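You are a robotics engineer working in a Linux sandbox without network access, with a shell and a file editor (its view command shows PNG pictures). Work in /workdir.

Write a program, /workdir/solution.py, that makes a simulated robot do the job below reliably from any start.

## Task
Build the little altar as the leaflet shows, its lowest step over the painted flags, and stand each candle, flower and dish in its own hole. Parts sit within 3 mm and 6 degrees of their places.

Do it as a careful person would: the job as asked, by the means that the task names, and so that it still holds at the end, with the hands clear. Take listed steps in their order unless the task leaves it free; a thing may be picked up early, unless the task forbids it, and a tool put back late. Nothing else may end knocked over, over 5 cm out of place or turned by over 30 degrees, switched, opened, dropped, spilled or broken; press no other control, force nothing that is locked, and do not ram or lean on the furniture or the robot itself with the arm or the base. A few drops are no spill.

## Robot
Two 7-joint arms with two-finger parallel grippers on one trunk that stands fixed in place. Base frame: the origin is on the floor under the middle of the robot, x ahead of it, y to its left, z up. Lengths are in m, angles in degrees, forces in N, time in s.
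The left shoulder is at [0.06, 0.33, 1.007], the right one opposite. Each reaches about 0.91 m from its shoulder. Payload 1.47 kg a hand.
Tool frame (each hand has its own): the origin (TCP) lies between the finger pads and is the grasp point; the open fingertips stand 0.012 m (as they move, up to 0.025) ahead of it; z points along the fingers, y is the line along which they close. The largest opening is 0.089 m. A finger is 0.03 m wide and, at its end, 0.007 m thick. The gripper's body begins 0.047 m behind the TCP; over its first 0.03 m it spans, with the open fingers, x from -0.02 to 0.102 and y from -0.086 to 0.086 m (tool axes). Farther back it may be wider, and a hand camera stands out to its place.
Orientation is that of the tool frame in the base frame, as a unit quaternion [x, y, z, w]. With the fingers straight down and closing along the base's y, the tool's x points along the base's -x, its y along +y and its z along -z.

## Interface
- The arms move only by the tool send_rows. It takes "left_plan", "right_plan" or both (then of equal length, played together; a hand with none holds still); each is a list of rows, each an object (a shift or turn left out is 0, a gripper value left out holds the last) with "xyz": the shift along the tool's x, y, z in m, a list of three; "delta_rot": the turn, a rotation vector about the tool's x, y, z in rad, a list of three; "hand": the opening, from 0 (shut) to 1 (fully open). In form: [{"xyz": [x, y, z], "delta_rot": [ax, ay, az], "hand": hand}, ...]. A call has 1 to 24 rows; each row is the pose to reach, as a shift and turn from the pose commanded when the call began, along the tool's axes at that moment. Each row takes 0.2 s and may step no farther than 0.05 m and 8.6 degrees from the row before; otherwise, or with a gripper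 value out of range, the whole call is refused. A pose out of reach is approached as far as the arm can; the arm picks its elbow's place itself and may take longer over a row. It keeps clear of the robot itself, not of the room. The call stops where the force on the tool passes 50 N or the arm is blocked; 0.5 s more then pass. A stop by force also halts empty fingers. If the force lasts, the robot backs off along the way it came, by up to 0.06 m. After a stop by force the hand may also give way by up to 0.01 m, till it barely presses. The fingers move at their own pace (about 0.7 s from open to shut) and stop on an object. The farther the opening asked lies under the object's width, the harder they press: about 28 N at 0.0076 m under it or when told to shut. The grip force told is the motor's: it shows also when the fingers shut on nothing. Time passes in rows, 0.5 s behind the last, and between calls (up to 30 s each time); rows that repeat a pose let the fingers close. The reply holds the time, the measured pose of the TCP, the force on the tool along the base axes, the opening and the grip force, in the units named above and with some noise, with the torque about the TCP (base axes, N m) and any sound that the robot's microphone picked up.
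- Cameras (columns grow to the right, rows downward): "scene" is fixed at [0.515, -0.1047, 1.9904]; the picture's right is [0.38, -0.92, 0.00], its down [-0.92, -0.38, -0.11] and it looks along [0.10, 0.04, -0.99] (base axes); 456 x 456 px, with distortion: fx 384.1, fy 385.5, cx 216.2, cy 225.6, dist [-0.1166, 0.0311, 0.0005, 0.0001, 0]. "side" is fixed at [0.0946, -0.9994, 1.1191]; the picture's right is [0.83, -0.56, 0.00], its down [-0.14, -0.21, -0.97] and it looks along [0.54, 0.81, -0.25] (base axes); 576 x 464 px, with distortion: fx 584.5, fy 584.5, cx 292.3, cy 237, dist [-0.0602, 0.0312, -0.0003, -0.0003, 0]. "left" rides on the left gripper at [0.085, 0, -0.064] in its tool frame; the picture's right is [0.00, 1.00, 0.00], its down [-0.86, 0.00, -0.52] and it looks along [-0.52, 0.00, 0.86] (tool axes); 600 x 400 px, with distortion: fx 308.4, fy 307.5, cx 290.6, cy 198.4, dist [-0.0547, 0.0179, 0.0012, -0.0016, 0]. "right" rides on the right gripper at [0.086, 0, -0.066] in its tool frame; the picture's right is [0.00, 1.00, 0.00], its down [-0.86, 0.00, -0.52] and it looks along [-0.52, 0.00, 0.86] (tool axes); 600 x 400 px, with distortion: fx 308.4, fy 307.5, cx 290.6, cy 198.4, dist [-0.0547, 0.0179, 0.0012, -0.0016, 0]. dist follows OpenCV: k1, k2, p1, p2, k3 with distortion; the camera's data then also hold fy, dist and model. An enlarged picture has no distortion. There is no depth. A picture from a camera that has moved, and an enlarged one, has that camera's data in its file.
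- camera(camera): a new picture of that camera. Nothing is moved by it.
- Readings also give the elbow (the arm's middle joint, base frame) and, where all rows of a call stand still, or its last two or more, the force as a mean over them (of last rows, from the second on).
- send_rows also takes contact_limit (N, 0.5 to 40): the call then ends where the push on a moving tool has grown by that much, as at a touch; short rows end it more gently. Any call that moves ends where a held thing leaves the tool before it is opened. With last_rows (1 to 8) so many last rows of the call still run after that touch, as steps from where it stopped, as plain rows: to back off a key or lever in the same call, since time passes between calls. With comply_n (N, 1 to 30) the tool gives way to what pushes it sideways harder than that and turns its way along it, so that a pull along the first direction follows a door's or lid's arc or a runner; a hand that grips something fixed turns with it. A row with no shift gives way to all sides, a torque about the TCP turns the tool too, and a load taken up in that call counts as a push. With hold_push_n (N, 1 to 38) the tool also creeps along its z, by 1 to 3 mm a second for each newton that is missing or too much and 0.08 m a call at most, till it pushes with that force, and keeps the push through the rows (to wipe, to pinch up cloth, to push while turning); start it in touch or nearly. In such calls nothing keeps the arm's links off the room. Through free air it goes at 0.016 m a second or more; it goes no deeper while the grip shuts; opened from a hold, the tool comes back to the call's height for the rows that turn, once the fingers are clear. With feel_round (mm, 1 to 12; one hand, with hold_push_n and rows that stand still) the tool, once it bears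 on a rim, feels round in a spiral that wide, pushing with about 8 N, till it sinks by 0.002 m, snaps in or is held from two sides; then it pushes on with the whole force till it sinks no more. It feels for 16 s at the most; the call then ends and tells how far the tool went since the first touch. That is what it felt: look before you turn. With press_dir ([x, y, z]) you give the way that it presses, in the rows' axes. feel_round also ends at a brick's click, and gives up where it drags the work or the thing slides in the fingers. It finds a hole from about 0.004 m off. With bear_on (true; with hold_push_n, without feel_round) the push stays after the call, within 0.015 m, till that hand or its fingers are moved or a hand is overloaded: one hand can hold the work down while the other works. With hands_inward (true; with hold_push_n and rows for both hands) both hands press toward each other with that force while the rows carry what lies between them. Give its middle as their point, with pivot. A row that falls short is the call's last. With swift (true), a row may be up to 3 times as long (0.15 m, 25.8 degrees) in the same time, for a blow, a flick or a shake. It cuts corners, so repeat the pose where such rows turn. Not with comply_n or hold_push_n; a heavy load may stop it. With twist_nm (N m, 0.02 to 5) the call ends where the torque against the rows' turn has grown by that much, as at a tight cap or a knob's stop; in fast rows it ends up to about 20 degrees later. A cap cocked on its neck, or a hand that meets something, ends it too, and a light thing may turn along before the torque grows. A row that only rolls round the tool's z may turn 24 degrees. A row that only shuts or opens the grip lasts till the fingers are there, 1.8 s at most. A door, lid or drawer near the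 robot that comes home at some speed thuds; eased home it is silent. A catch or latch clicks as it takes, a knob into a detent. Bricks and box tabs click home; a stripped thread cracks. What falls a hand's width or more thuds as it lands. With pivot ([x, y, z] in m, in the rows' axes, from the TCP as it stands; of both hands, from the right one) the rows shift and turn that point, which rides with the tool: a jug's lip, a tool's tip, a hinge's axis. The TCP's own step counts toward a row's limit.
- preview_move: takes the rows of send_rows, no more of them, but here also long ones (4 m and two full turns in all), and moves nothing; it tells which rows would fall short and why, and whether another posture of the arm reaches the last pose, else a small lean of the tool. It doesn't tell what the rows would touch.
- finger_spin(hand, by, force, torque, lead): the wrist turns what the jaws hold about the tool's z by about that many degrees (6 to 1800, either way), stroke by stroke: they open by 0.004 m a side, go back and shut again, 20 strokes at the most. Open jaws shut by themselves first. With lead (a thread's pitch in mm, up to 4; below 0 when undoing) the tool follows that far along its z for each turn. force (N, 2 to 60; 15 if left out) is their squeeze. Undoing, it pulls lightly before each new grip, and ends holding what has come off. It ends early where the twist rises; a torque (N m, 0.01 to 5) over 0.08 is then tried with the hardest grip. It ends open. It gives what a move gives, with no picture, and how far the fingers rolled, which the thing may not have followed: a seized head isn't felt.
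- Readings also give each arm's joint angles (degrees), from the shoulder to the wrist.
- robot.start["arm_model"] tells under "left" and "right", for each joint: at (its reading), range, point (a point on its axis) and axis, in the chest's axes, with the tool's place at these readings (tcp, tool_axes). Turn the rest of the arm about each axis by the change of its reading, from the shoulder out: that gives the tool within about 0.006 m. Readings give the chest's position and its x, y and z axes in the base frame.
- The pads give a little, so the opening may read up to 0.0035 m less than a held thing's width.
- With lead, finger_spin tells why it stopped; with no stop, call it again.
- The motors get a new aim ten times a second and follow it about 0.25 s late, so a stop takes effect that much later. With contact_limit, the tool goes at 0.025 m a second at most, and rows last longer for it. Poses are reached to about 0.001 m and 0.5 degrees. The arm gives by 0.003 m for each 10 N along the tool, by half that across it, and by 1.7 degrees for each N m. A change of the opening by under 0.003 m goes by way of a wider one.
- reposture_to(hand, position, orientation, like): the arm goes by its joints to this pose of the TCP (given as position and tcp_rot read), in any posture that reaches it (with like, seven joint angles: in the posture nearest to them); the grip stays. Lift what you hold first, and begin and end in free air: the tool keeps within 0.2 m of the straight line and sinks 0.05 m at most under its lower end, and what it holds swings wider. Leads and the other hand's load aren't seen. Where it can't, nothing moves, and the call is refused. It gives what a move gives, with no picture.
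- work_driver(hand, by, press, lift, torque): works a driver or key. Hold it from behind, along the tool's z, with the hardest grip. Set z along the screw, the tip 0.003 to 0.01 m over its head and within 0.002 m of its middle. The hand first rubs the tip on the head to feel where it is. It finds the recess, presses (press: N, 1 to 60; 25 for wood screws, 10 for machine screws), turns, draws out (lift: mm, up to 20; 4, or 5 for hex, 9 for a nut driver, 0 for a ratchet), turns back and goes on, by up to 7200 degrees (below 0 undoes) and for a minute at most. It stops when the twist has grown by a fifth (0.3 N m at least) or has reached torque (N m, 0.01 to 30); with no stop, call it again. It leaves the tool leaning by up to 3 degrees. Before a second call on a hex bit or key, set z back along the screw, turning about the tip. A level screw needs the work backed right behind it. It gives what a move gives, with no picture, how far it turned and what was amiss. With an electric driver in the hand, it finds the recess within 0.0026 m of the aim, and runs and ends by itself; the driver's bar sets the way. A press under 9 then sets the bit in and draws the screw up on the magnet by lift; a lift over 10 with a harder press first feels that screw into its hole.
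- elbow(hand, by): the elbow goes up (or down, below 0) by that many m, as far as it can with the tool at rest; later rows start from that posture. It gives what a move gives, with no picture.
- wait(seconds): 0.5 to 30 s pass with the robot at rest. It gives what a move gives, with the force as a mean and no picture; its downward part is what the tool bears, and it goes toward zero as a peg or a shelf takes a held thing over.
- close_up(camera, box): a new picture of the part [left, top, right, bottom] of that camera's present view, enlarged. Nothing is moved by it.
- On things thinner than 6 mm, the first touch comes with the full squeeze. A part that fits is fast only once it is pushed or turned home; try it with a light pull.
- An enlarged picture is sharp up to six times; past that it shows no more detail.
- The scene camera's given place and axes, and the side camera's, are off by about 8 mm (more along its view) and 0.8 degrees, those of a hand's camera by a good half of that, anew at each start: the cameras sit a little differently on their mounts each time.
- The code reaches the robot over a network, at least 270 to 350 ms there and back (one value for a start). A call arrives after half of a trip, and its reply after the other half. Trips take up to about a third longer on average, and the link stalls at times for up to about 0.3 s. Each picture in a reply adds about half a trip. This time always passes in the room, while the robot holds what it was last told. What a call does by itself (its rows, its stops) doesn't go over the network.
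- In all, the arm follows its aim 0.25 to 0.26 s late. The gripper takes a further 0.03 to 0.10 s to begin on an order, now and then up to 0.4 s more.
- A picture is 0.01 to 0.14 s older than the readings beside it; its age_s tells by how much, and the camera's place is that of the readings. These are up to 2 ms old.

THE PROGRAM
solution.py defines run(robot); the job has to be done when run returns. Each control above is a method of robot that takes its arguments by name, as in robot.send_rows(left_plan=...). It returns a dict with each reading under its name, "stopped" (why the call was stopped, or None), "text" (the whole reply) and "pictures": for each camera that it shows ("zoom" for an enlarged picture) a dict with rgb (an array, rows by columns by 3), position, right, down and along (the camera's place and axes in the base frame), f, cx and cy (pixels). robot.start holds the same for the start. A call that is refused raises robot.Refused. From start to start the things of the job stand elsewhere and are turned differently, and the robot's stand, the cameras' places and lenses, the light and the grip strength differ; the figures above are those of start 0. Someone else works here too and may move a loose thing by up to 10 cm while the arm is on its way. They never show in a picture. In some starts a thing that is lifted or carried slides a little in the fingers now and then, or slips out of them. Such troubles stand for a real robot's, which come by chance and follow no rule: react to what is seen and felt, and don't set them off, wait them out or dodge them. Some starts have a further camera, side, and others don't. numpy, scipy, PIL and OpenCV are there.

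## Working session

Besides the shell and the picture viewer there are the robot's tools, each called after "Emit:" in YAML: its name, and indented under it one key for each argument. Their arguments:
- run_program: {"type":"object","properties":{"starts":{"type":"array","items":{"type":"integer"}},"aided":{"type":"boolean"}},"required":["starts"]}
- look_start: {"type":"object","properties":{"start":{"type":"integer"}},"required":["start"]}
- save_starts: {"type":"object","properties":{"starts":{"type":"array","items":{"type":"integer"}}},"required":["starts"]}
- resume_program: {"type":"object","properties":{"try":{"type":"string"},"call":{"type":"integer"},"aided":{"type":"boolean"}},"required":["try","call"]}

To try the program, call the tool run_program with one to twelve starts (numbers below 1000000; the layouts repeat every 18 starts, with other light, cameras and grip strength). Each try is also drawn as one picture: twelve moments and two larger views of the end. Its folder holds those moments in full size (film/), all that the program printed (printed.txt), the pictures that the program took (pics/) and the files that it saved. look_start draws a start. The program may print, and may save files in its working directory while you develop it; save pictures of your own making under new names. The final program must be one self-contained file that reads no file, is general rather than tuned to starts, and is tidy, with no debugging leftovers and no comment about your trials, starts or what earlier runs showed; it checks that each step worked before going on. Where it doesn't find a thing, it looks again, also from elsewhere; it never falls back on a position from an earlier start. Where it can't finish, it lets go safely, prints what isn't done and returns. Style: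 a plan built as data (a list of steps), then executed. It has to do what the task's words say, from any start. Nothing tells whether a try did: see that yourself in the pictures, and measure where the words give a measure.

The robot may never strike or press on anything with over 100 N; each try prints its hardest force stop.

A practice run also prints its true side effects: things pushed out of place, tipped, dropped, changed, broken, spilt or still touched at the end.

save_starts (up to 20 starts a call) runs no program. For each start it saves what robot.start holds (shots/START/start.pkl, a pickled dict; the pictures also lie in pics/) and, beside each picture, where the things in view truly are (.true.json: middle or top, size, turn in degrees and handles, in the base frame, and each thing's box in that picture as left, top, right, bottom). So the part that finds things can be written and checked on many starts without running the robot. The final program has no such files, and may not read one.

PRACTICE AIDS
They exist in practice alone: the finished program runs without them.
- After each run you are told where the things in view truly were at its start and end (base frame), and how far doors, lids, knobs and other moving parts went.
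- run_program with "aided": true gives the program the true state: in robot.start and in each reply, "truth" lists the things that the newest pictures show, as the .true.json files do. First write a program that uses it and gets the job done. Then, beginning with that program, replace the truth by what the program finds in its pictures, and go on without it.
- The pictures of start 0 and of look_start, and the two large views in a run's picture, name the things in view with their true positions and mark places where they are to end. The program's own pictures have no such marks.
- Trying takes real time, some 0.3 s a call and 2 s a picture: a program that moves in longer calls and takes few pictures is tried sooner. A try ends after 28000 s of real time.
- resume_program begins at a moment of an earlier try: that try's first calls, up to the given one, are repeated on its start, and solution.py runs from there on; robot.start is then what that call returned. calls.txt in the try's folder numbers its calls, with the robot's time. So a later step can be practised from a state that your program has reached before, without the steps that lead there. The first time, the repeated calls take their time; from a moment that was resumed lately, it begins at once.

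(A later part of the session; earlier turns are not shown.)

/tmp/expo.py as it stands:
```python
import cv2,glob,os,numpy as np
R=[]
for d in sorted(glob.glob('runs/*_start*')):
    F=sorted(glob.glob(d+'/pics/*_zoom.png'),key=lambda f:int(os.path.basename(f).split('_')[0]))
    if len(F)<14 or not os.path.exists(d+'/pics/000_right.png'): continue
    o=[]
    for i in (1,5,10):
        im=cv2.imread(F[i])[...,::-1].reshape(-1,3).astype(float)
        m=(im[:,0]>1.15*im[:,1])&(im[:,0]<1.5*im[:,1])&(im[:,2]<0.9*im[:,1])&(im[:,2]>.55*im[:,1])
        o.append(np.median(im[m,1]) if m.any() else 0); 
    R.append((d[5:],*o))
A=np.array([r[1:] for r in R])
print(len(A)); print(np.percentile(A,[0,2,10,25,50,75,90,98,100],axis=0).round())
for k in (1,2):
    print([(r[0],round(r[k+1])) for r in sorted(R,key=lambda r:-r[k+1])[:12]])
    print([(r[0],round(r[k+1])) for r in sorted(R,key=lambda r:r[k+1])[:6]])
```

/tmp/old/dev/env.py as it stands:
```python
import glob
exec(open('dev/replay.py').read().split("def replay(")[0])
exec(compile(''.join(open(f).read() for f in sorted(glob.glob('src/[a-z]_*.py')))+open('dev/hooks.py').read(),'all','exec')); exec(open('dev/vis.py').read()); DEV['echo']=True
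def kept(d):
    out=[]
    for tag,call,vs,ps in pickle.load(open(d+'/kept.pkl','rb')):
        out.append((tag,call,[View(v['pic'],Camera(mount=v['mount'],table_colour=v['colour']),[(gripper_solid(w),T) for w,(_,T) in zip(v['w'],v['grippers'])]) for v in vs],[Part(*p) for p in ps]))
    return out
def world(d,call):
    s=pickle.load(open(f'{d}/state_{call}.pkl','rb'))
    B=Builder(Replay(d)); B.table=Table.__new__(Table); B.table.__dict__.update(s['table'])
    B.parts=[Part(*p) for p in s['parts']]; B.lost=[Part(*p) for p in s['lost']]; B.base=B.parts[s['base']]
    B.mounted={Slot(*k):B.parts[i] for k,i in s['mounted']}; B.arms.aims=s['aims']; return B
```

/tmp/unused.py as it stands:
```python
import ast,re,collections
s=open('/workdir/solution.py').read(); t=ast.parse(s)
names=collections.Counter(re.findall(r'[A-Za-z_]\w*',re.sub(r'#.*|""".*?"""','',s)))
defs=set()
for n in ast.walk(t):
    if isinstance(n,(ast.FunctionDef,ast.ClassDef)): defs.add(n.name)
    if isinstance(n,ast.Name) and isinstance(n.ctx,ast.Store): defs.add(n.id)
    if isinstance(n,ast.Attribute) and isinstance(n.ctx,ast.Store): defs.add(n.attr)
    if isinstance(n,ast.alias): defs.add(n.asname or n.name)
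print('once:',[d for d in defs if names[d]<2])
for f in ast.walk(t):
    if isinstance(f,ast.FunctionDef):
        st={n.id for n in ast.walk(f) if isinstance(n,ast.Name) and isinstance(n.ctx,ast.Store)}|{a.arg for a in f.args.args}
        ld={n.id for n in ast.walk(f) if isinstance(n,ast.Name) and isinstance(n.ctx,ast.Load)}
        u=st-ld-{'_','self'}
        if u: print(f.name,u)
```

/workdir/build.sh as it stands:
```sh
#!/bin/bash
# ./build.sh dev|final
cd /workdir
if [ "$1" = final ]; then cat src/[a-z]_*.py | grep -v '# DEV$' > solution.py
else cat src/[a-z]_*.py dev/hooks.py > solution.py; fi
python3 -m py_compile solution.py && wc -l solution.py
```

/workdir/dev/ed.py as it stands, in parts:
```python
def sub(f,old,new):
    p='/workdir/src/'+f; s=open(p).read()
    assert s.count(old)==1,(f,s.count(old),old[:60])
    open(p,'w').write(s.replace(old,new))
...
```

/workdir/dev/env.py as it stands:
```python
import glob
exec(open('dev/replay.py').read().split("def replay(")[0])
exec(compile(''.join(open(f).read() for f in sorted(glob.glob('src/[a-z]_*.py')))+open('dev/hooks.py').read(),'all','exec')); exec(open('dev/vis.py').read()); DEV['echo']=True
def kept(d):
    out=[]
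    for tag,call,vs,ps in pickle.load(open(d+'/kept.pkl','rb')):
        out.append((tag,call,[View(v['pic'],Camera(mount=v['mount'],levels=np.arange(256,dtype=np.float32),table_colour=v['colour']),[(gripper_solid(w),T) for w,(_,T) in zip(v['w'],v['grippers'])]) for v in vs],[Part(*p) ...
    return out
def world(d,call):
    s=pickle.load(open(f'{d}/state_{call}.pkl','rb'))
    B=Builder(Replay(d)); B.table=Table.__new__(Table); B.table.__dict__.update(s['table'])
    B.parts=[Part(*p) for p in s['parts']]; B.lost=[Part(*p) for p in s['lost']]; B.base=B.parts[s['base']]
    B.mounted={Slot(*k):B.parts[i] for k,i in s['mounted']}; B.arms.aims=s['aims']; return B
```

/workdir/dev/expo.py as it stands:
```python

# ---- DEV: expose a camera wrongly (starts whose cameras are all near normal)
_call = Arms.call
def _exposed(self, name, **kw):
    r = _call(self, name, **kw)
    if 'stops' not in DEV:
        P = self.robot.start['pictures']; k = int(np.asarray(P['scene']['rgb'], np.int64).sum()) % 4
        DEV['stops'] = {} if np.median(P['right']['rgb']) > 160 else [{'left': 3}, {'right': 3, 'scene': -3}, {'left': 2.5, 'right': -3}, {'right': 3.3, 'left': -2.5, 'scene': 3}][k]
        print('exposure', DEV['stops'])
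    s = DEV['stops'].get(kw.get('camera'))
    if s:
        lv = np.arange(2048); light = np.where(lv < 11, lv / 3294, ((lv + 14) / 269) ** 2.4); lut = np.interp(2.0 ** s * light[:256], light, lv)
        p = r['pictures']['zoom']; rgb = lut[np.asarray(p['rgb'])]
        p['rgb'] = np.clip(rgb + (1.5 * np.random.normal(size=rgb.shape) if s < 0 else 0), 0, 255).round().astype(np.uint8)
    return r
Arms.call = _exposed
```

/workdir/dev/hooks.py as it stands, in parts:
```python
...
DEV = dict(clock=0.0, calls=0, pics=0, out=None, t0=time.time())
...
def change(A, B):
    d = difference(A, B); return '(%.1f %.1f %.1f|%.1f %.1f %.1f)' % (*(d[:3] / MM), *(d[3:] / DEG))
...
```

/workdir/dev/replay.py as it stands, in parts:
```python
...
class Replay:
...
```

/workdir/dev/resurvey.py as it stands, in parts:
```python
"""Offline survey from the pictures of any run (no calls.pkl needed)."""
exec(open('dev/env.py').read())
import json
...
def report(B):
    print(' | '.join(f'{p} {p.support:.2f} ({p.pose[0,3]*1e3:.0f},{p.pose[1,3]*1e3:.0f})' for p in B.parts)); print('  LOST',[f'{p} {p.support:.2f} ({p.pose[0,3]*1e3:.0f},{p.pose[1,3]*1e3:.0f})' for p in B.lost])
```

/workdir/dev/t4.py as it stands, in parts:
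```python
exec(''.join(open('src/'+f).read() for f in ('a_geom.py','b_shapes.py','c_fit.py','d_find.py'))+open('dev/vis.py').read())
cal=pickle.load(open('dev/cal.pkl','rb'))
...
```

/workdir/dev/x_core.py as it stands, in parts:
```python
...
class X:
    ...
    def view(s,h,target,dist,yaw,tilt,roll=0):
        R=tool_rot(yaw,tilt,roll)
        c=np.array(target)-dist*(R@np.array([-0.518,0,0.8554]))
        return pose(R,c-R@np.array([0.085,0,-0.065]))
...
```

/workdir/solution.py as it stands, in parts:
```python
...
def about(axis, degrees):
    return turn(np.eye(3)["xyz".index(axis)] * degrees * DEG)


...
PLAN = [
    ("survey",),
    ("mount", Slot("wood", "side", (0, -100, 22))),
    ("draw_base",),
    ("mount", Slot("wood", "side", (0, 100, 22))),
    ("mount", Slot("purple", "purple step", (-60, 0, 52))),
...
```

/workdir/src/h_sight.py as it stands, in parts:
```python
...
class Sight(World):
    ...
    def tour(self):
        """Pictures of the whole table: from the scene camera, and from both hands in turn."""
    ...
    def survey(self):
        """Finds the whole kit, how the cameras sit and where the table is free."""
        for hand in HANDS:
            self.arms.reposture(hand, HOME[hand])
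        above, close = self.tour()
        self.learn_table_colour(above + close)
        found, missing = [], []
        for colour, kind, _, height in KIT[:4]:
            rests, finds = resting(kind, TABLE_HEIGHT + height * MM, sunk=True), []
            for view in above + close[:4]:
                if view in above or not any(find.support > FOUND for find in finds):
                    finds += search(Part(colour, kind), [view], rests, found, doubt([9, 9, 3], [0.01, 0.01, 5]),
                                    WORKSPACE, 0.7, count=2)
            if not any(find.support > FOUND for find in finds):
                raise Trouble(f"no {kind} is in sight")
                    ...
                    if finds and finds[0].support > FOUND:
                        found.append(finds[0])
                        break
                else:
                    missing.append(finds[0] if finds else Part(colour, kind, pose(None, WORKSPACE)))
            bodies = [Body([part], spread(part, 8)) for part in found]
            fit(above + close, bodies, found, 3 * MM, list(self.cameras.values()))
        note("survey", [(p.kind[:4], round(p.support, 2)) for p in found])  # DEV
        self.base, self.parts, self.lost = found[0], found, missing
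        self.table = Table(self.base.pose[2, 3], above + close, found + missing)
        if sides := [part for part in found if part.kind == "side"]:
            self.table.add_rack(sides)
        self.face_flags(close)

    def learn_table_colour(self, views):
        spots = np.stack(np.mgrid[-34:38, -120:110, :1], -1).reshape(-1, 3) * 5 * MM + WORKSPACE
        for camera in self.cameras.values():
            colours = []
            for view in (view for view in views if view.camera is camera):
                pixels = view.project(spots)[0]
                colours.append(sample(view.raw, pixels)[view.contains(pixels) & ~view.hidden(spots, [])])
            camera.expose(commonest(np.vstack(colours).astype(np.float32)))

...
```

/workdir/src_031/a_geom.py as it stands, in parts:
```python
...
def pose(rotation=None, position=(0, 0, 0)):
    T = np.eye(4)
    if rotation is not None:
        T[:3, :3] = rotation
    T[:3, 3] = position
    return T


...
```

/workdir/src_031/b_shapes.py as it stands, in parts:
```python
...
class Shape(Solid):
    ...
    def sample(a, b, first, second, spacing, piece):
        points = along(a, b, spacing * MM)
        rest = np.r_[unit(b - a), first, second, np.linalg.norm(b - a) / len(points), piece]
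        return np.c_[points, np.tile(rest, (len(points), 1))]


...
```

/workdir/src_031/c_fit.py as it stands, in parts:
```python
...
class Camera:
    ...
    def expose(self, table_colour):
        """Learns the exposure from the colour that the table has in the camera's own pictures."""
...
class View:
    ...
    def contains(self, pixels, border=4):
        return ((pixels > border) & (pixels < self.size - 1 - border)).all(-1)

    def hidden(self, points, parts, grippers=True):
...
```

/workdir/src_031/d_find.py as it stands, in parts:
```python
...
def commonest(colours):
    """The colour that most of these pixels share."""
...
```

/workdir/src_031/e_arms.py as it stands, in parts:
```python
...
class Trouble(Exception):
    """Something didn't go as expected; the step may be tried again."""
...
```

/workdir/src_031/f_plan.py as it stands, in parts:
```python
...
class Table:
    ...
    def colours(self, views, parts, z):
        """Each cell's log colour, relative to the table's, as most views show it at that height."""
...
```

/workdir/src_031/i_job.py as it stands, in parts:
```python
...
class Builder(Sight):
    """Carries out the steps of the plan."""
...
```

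```bash
cd /workdir && grep table /tmp/o1.txt /tmp/o2.txt | cut -d'[' -f2 | tr '\n' ' '; cat > /tmp/t9.py <<'EOF'
import os,sys
os.environ['OMP_NUM_THREADS']=os.environ['OPENBLAS_NUM_THREADS']='1'
exec(open('dev/env.py').read()); exec(open('dev/expo.py').read()); cv2.setNumThreads(1)
note=lambda *a:None
class Stop(BaseException): pass
_cal=calibrate; _fit=fit
def calibrate(views,landmarks,spread):
    global fit
    log=[]
    def fit(v,b,*a,**k):
        r=_fit(v,b,*a,**k); p=b[0].parts[0]
        if v[0].camera is B.cameras['right']: log.append(f'{p.support:.2f}')
        return r
    r=_cal(views,landmarks,spread); fit=_fit
    print('  ',*log,'mount',change(B.cameras['right'].mount,pose()),(landmarks[0].pose[:3,3]*1e3).round(1),B.cameras['right'].table_colour,flush=True); N.append(1)
    if len(N)==2: raise Stop()
    return r
for k in range(5):
    B=Builder(Replay('runs/032_start302')); N=[]
    try: B.survey()
    except Stop: pass
EOF
echo; (python3 /tmp/t9.py > /tmp/o1.txt 2>&1 & python3 /tmp/t9.py > /tmp/o2.txt 2>&1; wait); cat /tmp/o1.txt /tmp/o2.txt | cut -c1-170
```

```text
92.12 68.   48.7 ] 92.12 68.   48.7 ] 92.12 68.   48.7 ] 95.33 68.   48.12] 92.12 68.   48.7 ] 92.85 68.   48.12] 91.43 68.   46.91] 92.85 68.   48.12] 95.33 68.   48.12] 95.33 68.   48.12] 94.53 68.   48.7 ] 92.12 68.   48.7 ] 
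exposure {'left': 2.5, 'right': -3}
   0.66 0.53 0.59 0.83 0.88 0.90 0.76 0.50 mount (0.6 4.8 -3.9|0.0 -0.0 0.3) [774.7 -57.7 740.4] [91.43 68.   46.91]
   0.66 0.62 0.70 0.83 0.87 0.91 0.59 0.67 mount (-0.3 4.0 -1.3|-0.1 -0.1 0.1) [773.6 -57.9 740.3] [91.43 68.   46.91]
   0.65 0.50 0.63 0.84 0.87 0.91 0.72 0.50 mount (0.7 5.0 -4.3|0.1 0.0 0.3) [774.7 -57.7 740.4] [92.12 68.   48.7 ]
   0.64 0.57 0.72 0.84 0.87 0.92 0.56 0.68 mount (-0.3 4.0 -1.3|-0.1 -0.0 0.1) [773.4 -58.  740.3] [92.12 68.   48.7 ]
   0.54 0.50 0.50 0.84 0.88 0.85 0.52 0.45 mount (-12.7 -17.7 -0.1|-1.3 0.8 0.1) [776.8 -57.5 740.7] [91.43 68.   44.57]
   0.55 0.59 0.48 0.85 0.87 0.86 0.51 0.44 mount (-4.7 -6.9 -2.9|-0.6 0.3 0.1) [776.5 -57.1 740.6] [91.43 68.   44.57]
   0.67 0.51 0.60 0.84 0.88 0.94 0.76 0.55 mount (0.5 4.9 -4.0|0.0 0.0 0.3) [774.7 -57.7 740.4] [92.12 68.   48.7 ]
   0.68 0.57 0.70 0.83 0.88 0.93 0.56 0.70 mount (-0.4 4.0 -1.4|-0.1 -0.0 0.1) [773.6 -57.9 740.3] [92.12 68.   48.7 ]
   0.66 0.52 0.56 0.83 0.87 0.92 0.72 0.52 mount (0.4 4.9 -4.0|0.0 0.0 0.3) [774.5 -57.7 740.4] [92.85 68.   48.12]
   0.66 0.63 0.72 0.83 0.87 0.92 0.56 0.69 mount (-0.2 3.9 -1.3|-0.1 -0.1 0.1) [773.5 -57.9 740.2] [92.85 68.   48.12]
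exposure {'left': 2.5, 'right': -3}
   0.69 0.47 0.72 0.83 0.87 0.92 0.76 0.49 mount (0.3 4.9 -3.7|0.0 0.0 0.3) [774.4 -57.8 740.4] [92.12 68.   48.7 ]
   0.68 0.60 0.72 0.84 0.87 0.92 0.55 0.68 mount (-0.3 4.0 -1.4|-0.1 -0.0 0.1) [773.6 -57.9 740.3] [92.12 68.   48.7 ]
   0.67 0.50 0.63 0.83 0.87 0.92 0.56 0.53 mount (0.9 4.9 -4.3|0.1 -0.0 0.3) [775.  -57.6 740.3] [92.12 68.   48.7 ]
   0.67 0.61 0.71 0.83 0.88 0.92 0.56 0.70 mount (-0.4 4.0 -1.4|-0.1 -0.0 0.1) [773.6 -57.9 740.3] [92.12 68.   48.7 ]
   0.64 0.49 0.58 0.84 0.88 0.91 0.74 0.43 mount (0.7 4.9 -4.1|0.0 -0.0 0.3) [774.7 -57.7 740.4] [91.43 68.   46.91]
   0.63 0.62 0.70 0.84 0.88 0.91 0.76 0.68 mount (-0.1 3.9 -1.4|-0.1 -0.1 0.1) [773.5 -57.9 740.3] [91.43 68.   46.91]
   0.66 0.54 0.62 0.83 0.88 0.92 0.79 0.53 mount (0.7 4.8 -4.1|0.0 -0.0 0.3) [774.7 -57.7 740.4] [92.85 68.   48.12]
   0.65 0.59 0.73 0.83 0.88 0.92 0.78 0.69 mount (-0.1 3.9 -1.3|-0.1 -0.1 0.1) [773.5 -58.  740.2] [92.85 68.   48.12]
   0.63 0.47 0.62 0.84 0.87 0.92 0.75 0.50 mount (-0.6 4.3 -2.4|-0.1 0.0 0.2) [774.2 -57.9 740.5] [92.12 68.   48.7 ]
   0.65 0.58 0.71 0.84 0.87 0.92 0.58 0.68 mount (-0.4 4.0 -1.3|-0.1 -0.0 0.1) [773.5 -57.9 740.3] [92.12 68.   48.7 ]
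```

```bash
cd /workdir && cat > /tmp/e.py <<'EOF'
exec(open('/workdir/dev/ed.py').read())
sub('h_sight.py','''                colours.append(sample(view.raw, pixels)[view.contains(pixels) & ~view.hidden(spots, [])])
            camera.expose(commonest(np.vstack(colours).astype(np.float32)))''','''                smooth = cv2.blur(view.raw.astype(np.float32), (3, 3))
                colours.append(sample(smooth, pixels)[view.contains(pixels) & ~view.hidden(spots, [])])
            camera.expose(commonest(np.vstack(colours)))''')
sub('h_sight.py','''        above, close = self.tour()
        self.learn_table_colour(above + close)
''','''        for camera in self.cameras.values():
            camera.mount = pose()
        above, close = self.tour()
        self.learn_table_colour(above + close)
''')
sub('h_sight.py','''        self.base, self.parts, self.lost = found[0], found, missing
''','''        if len(missing) > 3 + 2 * self.setbacks:
            raise Trouble(f"{len(missing)} parts aren't in sight")
        self.base, self.parts, self.lost = found[0], found, missing
''')
EOF
python3 /tmp/e.py; sed -i 's/range(5)/range(7)/' /tmp/t9.py; (python3 /tmp/t9.py > /tmp/o1.txt 2>&1 & python3 /tmp/t9.py > /tmp/o2.txt 2>&1; wait); cat /tmp/o1.txt /tmp/o2.txt | grep -v exposure | awk 'NR%2==0' | cut -c1-170
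(timeout 300 python3 /tmp/t7.py 030_start193 029_start175 029_start172 029_start181 > /tmp/o1.txt 2>&1 &
timeout 300 python3 /tmp/t7.py 032_start302:right:-3 029_start180 030_start186 030_start187 > /tmp/o2.txt 2>&1; wait); cat /tmp/o1.txt /tmp/o2.txt
```

```text
   0.66 0.64 0.72 0.83 0.87 0.92 0.58 0.68 mount (-0.3 4.1 -1.4|-0.1 -0.0 0.1) [773.5 -57.9 740.3] [93.04 68.   47.32]
   0.70 0.64 0.71 0.83 0.87 0.92 0.57 0.68 mount (-0.4 4.0 -1.4|-0.1 -0.0 0.1) [773.5 -57.9 740.3] [93.55 67.99 47.62]
   0.69 0.62 0.71 0.83 0.88 0.91 0.58 0.68 mount (-0.2 4.0 -1.3|-0.1 -0.1 0.1) [773.5 -57.9 740.3] [93.19 67.99 47.46]
   0.65 0.62 0.70 0.83 0.87 0.91 0.60 0.66 mount (-0.4 4.0 -1.3|-0.1 -0.0 0.1) [773.6 -57.9 740.3] [93.03 67.99 47.35]
   0.65 0.62 0.70 0.84 0.87 0.92 0.81 0.65 mount (-0.2 4.0 -1.4|-0.1 -0.1 0.1) [773.4 -58.  740.3] [93.39 67.99 47.57]
   0.67 0.62 0.70 0.84 0.87 0.92 0.60 0.70 mount (-0.2 4.0 -1.3|-0.1 -0.1 0.1) [773.4 -58.  740.3] [93.22 67.99 47.3 ]
   0.67 0.64 0.70 0.83 0.87 0.93 0.59 0.68 mount (-0.4 4.0 -1.4|-0.1 -0.0 0.1) [773.5 -57.9 740.3] [93.28 68.   47.57]
   0.69 0.64 0.71 0.84 0.88 0.92 0.57 0.68 mount (-0.2 4.0 -1.4|-0.1 -0.1 0.1) [773.5 -57.9 740.3] [93.47 67.99 47.68]
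   0.65 0.63 0.70 0.82 0.87 0.92 0.58 0.68 mount (-0.3 4.0 -1.3|-0.1 -0.0 0.1) [773.6 -57.9 740.3] [93.24 67.99 47.63]
   0.67 0.64 0.71 0.83 0.87 0.92 0.58 0.70 mount (-0.2 3.9 -1.3|-0.1 -0.1 0.1) [773.5 -57.9 740.3] [93.29 67.99 47.5 ]
   0.67 0.66 0.70 0.83 0.87 0.90 0.61 0.66 mount (-0.4 4.0 -1.3|-0.1 -0.0 0.1) [773.6 -57.9 740.3] [92.94 67.99 47.12]
   0.65 0.62 0.73 0.83 0.87 0.91 0.79 0.66 mount (-0.3 4.0 -1.3|-0.1 -0.1 0.1) [773.4 -58.  740.3] [93.03 67.99 47.5 ]
   0.65 0.62 0.72 0.84 0.87 0.90 0.57 0.68 mount (-0.2 4.1 -1.4|-0.1 -0.1 0.1) [773.4 -57.9 740.4] [93.23 67.99 47.56]
   0.65 0.65 0.72 0.82 0.88 0.92 0.81 0.69 mount (-0.2 4.0 -1.3|-0.1 -0.1 0.1) [773.4 -58.  740.4] [93.61 67.99 47.51]
193 woosi 83 yelma 66 grear 75 grecr 55 bluca 81 crebo 48 redpo 46 woopo 51 whica 69 err 0.7 z 739.7 cpu 57 
175 woosi 88 yelma 77 grear 85 grecr 69 bluca 84 crebo 74 redpo 54 woopo 60 whica 74 err 1.1 z 739.9 cpu 34 
172 woosi 88 yelma 77 grear 85 grecr 66 bluca 86 crebo 71 redpo 52 woopo 52 whica 70 err 0.4 z 740.5 cpu 32 
181 woosi 85 yelma 74 grear 78 grecr 59 bluca 84 crebo 72 redpo 50 woopo 53 whica 67 err 1.2 z 740.0 cpu 30 
302:right:-3 woosi 58 yelma 76 grear 81 grecr 69 bluca 81 crebo 75 redpo 58 woopo 60 whica 72 err 1.0 z 740.1 cpu 44 
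180 woosi 89 yelma 77 grear 83 grecr 71 bluca 89 crebo 72 redpo 59 woopo 52 whica 72 err 2.0 z 739.7 cpu 33 
186 woosi 90 yelma 80 grear 81 grecr 71 bluca 84 crebo 75 redpo 58 woopo 60 whica 73 err 1.1 z 740.5 cpu 34 
187 woosi 84 yelma 76 grear 75 grecr 62 bluca 86 crebo 70 redpo 45 woopo 52 whica 67 err 1.3 z 740.6 cpu 32 
```

```bash
cd /workdir && ./build.sh dev && cat >> solution.py <<'EOF'

# ---- DEV: spoil the first calibration
_calibrate = calibrate
def calibrate(views, landmarks, spread):
    r = _calibrate(views, landmarks, spread); DEV['n'] = DEV.get('n', 0) + 1
    if DEV['n'] == 2:
        views[3].camera.mount = pose(about('x', 3), (0.02, -0.02, 0))
    return r
del PLAN[3:-1]
EOF
python3 -m py_compile solution.py
```

```text
2122 solution.py
```

Emit:
run_program:
  starts: [306,307]
  aided: true

```text
start 306: the program ran to its end; ended at 437 s after 195 calls; force stops 0; side effects: none; picture: runs/033_start306/film.png
truly, at the start (base frame, m): altar base middle [0.764, -0.029, 0.751], turned -91.0 degrees; stepped side middle [0.845, -0.272, 0.8], turned -90.0 degrees; stepped side middle [0.845, -0.328, 0.8], turned -90.0 degrees; altar step middle [0.723, 0.167, 0.756], turned 0.0 degrees; altar step middle [0.741, 0.369, 0.756], turned 5.0 degrees; altar step middle [0.776, 0.261, 0.756], turned 2.0 degrees; wooden cross middle [0.695, -0.32, 0.799], turned -90.0 degrees; arch post middle [0.645, -0.27, 0.791], turned -90.0 degrees; potted marigold middle [0.695, -0.27, 0.772], turned -90.0 degrees; altar candle middle [0.645, -0.32, 0.773], turned -90.0 degrees; altar candle middle [0.595, -0.32, 0.773], turned -90.0 degrees; gourd bowl middle [0.592, 0.076, 0.753], turned -71.0 degrees; arch post middle [0.645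, -0.37, 0.791], turned -90.0 degrees; potted marigold middle [0.695, -0.37, 0.772], turned -90.0 degrees; altar candle middle [0.595, -0.27, 0.773], turned -90.0 degrees; altar candle middle [0.595, -0.37, 0.773], turned -90.0 degrees
truly, at the end (base frame, m): altar base middle [0.627, -0.059, 0.751], turned -91.0 degrees; stepped side middle [0.845, -0.272, 0.8], turned -90.0 degrees; stepped side middle [0.625, -0.159, 0.802], turned -91.0 degrees; altar step middle [0.723, 0.167, 0.756], turned 0.0 degrees; altar step middle [0.741, 0.369, 0.756], turned 5.0 degrees; altar step middle [0.776, 0.261, 0.756], turned 2.0 degrees; wooden cross middle [0.695, -0.32, 0.799], turned -90.0 degrees; arch post middle [0.645, -0.27, 0.791], turned -90.0 degrees; potted marigold middle [0.695, -0.27, 0.772], turned -90.0 degrees; altar candle middle [0.645, -0.32, 0.773], turned -90.0 degrees; altar candle middle [0.595, -0.32, 0.773], turned -90.0 degrees; gourd bowl middle [0.57, 0.436, 0.753], turned -28.0 degrees; arch post middle [0.645, -0.37, 0.791], turned -90.0 degrees; potted marigold middle [0.695, -0.37, 0.772], turned -90.0 degrees; altar candle middle [0.595, -0.27, 0.773], turned -90.0 degrees; altar candle middle [0.595, -0.37, 0.773], turned -90.0 degrees
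Trouble in the step survey: 14 parts aren't in sight
The altar is built.

start 307: the program ran to its end; ended at 484 s after 215 calls; force stops 0; side effects: none; picture: runs/033_start307/film.png
truly, at the start (base frame, m): altar base middle [0.795, -0.028, 0.751], turned -90.0 degrees; stepped side middle [0.845, -0.272, 0.8], turned -90.0 degrees; stepped side middle [0.845, -0.328, 0.8], turned -90.0 degrees; altar step middle [0.74, 0.163, 0.756], turned 1.0 degrees; altar step middle [0.74, 0.347, 0.756], turned 0.0 degrees; altar step middle [0.72, 0.257, 0.756], turned 5.0 degrees; wooden cross middle [0.695, -0.32, 0.799], turned -90.0 degrees; arch post middle [0.645, -0.27, 0.791], turned -90.0 degrees; potted marigold middle [0.695, -0.27, 0.772], turned -90.0 degrees; altar candle middle [0.645, -0.32, 0.773], turned -90.0 degrees; altar candle middle [0.595, -0.32, 0.773], turned -90.0 degrees; gourd bowl middle [0.597, 0.074, 0.753], turned -109.0 degrees; arch post middle [0.645, -0.37, 0.791], turned -90.0 degrees; potted marigold middle [0.695, -0.37, 0.772], turned -90.0 degrees; altar candle middle [0.595, -0.27, 0.773], turned -90.0 degrees; altar candle middle [0.595, -0.37, 0.773], turned -90.0 degrees
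truly, at the end (base frame, m): altar base middle [0.627, -0.06, 0.751], turned -91.0 degrees; stepped side middle [0.625, -0.16, 0.802], turned -91.0 degrees; stepped side middle [0.845, -0.328, 0.8], turned -90.0 degrees; altar step middle [0.74, 0.163, 0.756], turned 1.0 degrees; altar step middle [0.74, 0.347, 0.756], turned 0.0 degrees; altar step middle [0.72, 0.257, 0.756], turned 5.0 degrees; wooden cross middle [0.695, -0.32, 0.799], turned -90.0 degrees; arch post middle [0.645, -0.27, 0.791], turned -90.0 degrees; potted marigold middle [0.695, -0.27, 0.772], turned -90.0 degrees; altar candle middle [0.645, -0.32, 0.773], turned -90.0 degrees; altar candle middle [0.595, -0.32, 0.773], turned -90.0 degrees; gourd bowl middle [0.583, 0.437, 0.753], turned -74.0 degrees; arch post middle [0.645, -0.37, 0.791], turned -90.0 degrees; potted marigold middle [0.695, -0.37, 0.772], turned -90.0 degrees; altar candle middle [0.595, -0.27, 0.773], turned -90.0 degrees; altar candle middle [0.595, -0.37, 0.773], turned -90.0 degrees
Trouble in the step survey: 13 parts aren't in sight
Trouble in the step draw_base: the cream bowl isn't where it was
The altar is built.
```

```bash
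cd /workdir && ./build.sh final && awk 'length>120' solution.py; python3 /tmp/unused.py; grep -c "DEV\|note(" solution.py; rm -rf src_034 && cp -r src src_034 && cp solution.py cand_034.py; diff final_029.py solution.py
```

```text
2052 solution.py
TINT = np.array([[1, 0, 1 / 3], [-1, -1, 1 / 3], [0, 1, 1 / 3]], np.float32)      # from log red, green and blue to these
once: ['run']
0
260a261,263
> TABLE_GREEN = 68       # all pictures are levelled to the exposure at which the table has so much green
> 
> 
302c305
<     """What is learnt about one camera: how it really sits, and the colour in which it shows the table."""
---
>     """What is learnt about one camera: how it really sits, how it is exposed and how it then shows the table."""
304a308
>     levels: np.ndarray = None          # what each of its 256 levels would be at the usual exposure
306a311,318
>     def expose(self, table_colour):
>         """Learns the exposure from the colour that the table has in the camera's own pictures."""
>         levels = np.arange(2048)
>         light = np.where(levels < 11, levels / 3294, ((levels + 14) / 269) ** 2.4)
>         gain = light[TABLE_GREEN] / np.interp(table_colour[1], levels, light)
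>         self.levels = np.interp(gain * light[:256], light, levels).astype(np.float32)
>         self.table_colour = np.interp(table_colour, levels[:256], self.levels).astype(np.float32)
> 
312,313c324,325
<         self.rgb = np.asarray(picture["rgb"], np.float32)
<         self.size = np.array(self.rgb.shape[1::-1])
---
>         self.raw = np.array(picture["rgb"], np.uint8)
>         self.size = np.array(self.raw.shape[1::-1])
320a333,336
>     @cached_property
>     def rgb(self):
>         return self.camera.levels[self.raw]
> 
333c349
<         self.camera = Camera(np.r_[[shift * MM] * 3, [degrees * DEG] * 3], table_colour=self.camera.table_colour)
---
>         self.camera = replace(self.camera, doubt=np.r_[[shift * MM] * 3, [degrees * DEG] * 3], mount=pose())
398c414,415
<         contrast = peak / (np.linalg.norm(colours[:, 2:-2], axis=2) + 30)
---
>         unburnt = colours[:, 2:-2] * (colours[:, 2:-2] < 0.96 * self.view.camera.levels[-1])
>         contrast = peak / (np.linalg.norm(unburnt, axis=2) + 30)
547a565,567
> TINT = np.array([[1, 0, 1 / 3], [-1, -1, 1 / 3], [0, 1, 1 / 3]], np.float32)      # from log red, green and blue to these
> 
> 
549c569
<     """How well each pixel's colour fits the named one, 0 to 1."""
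---
>     """How well each pixel's colour fits the named one, 0 to 1; an overexposed camera shows that one burnt out."""
551d570
<     logs = np.log(colours / camera.table_colour + 0.03)
553,554c572,576
<     x = np.stack([logs[..., 0] - logs[..., 1], logs[..., 2] - logs[..., 1], logs.mean(-1)], -1) / scale
<     line = np.array(line, np.float32) / scale
---
>     x = np.log(colours / camera.table_colour + 0.03) @ TINT / scale
>     line, ceiling = np.array(line) @ np.linalg.inv(TINT), np.log(camera.levels[-1] / camera.table_colour + 0.03)
>     if (line > ceiling).any():
>         line = np.vstack([*np.linspace(line[:-1], line[1:], 3, False, axis=1), line[-1]])
>     line = (np.minimum(line, ceiling) @ TINT / scale).astype(np.float32)
557c579
<         share = np.clip((x - a) @ (b - a) / ((b - a) @ (b - a)), 0, 1)
---
>         share = np.clip((x - a) @ (b - a) / ((b - a) @ (b - a) + 1e-9), 0, 1)
1462a1485,1486
>         for camera in self.cameras.values():
>             camera.mount = pose()
1488,1489c1512,1515
<         bodies = [Body([part], spread(part, 8)) for part in found]
<         fit(above + close, bodies, found, 3 * MM, list(self.cameras.values()))
---
>             bodies = [Body([part], spread(part, 8)) for part in found]
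>             fit(above + close, bodies, found, 3 * MM, list(self.cameras.values()))
>         if len(missing) > 3 + 2 * self.setbacks:
>             raise Trouble(f"{len(missing)} parts aren't in sight")
1502,1503c1528,1530
<                 colours.append(sample(view.rgb, pixels)[view.contains(pixels) & ~view.hidden(spots, [])])
<             camera.table_colour = commonest(np.vstack(colours))
---
>                 smooth = cv2.blur(view.raw.astype(np.float32), (3, 3))
>                 colours.append(sample(smooth, pixels)[view.contains(pixels) & ~view.hidden(spots, [])])
>             camera.expose(commonest(np.vstack(colours)))
```

```bash
cd /workdir && cat > /tmp/e.py <<'EOF'
exec(open('/workdir/dev/ed.py').read())
sub('d_find.py','''TINT = np.array([[1, 0, 1 / 3], [-1, -1, 1 / 3], [0, 1, 1 / 3]], np.float32)      # from log red, green and blue to these''',
'''# Takes the logs of red, green and blue to those three measures.
TINT = np.array([[1, 0, 1 / 3], [-1, -1, 1 / 3], [0, 1, 1 / 3]], np.float32)''')
EOF
python3 /tmp/e.py && sed -i '/^}$/{n;n;/^$/{N;/# Takes the logs/s/^\n//}}' src/d_find.py && ./build.sh final && awk 'length>120' solution.py; python3 /tmp/unused.py; grep -c "DEV\|note(" solution.py; grep -n -B4 -A5 "^# Takes the logs" solution.py; diff cand_034.py solution.py; rm -rf src_034 && cp -r src src_034 && cp solution.py cand_034.py
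```

```text
2052 solution.py
once: ['run']
0
560-    "brown": (0.045, 0.25, [(-0.04, 0.16, 0), (0.04, 0.09, -0.25)]),
561-    "table": (0.04, 0.2, [(0, 0, 0.2), (0.02, -0.03, -0.4)]),
562-}
563-
564:# Takes the logs of red, green and blue to those three measures.
565-TINT = np.array([[1, 0, 1 / 3], [-1, -1, 1 / 3], [0, 1, 1 / 3]], np.float32)
566-
567-
568-def likeness(colours, name, camera):
569-    """How well each pixel's colour fits the named one, 0 to 1; an overexposed camera shows that one burnt out."""
564,565c564,565
< 
< TINT = np.array([[1, 0, 1 / 3], [-1, -1, 1 / 3], [0, 1, 1 / 3]], np.float32)      # from log red, green and blue to these
---
> # Takes the logs of red, green and blue to those three measures.
> TINT = np.array([[1, 0, 1 / 3], [-1, -1, 1 / 3], [0, 1, 1 / 3]], np.float32)
```

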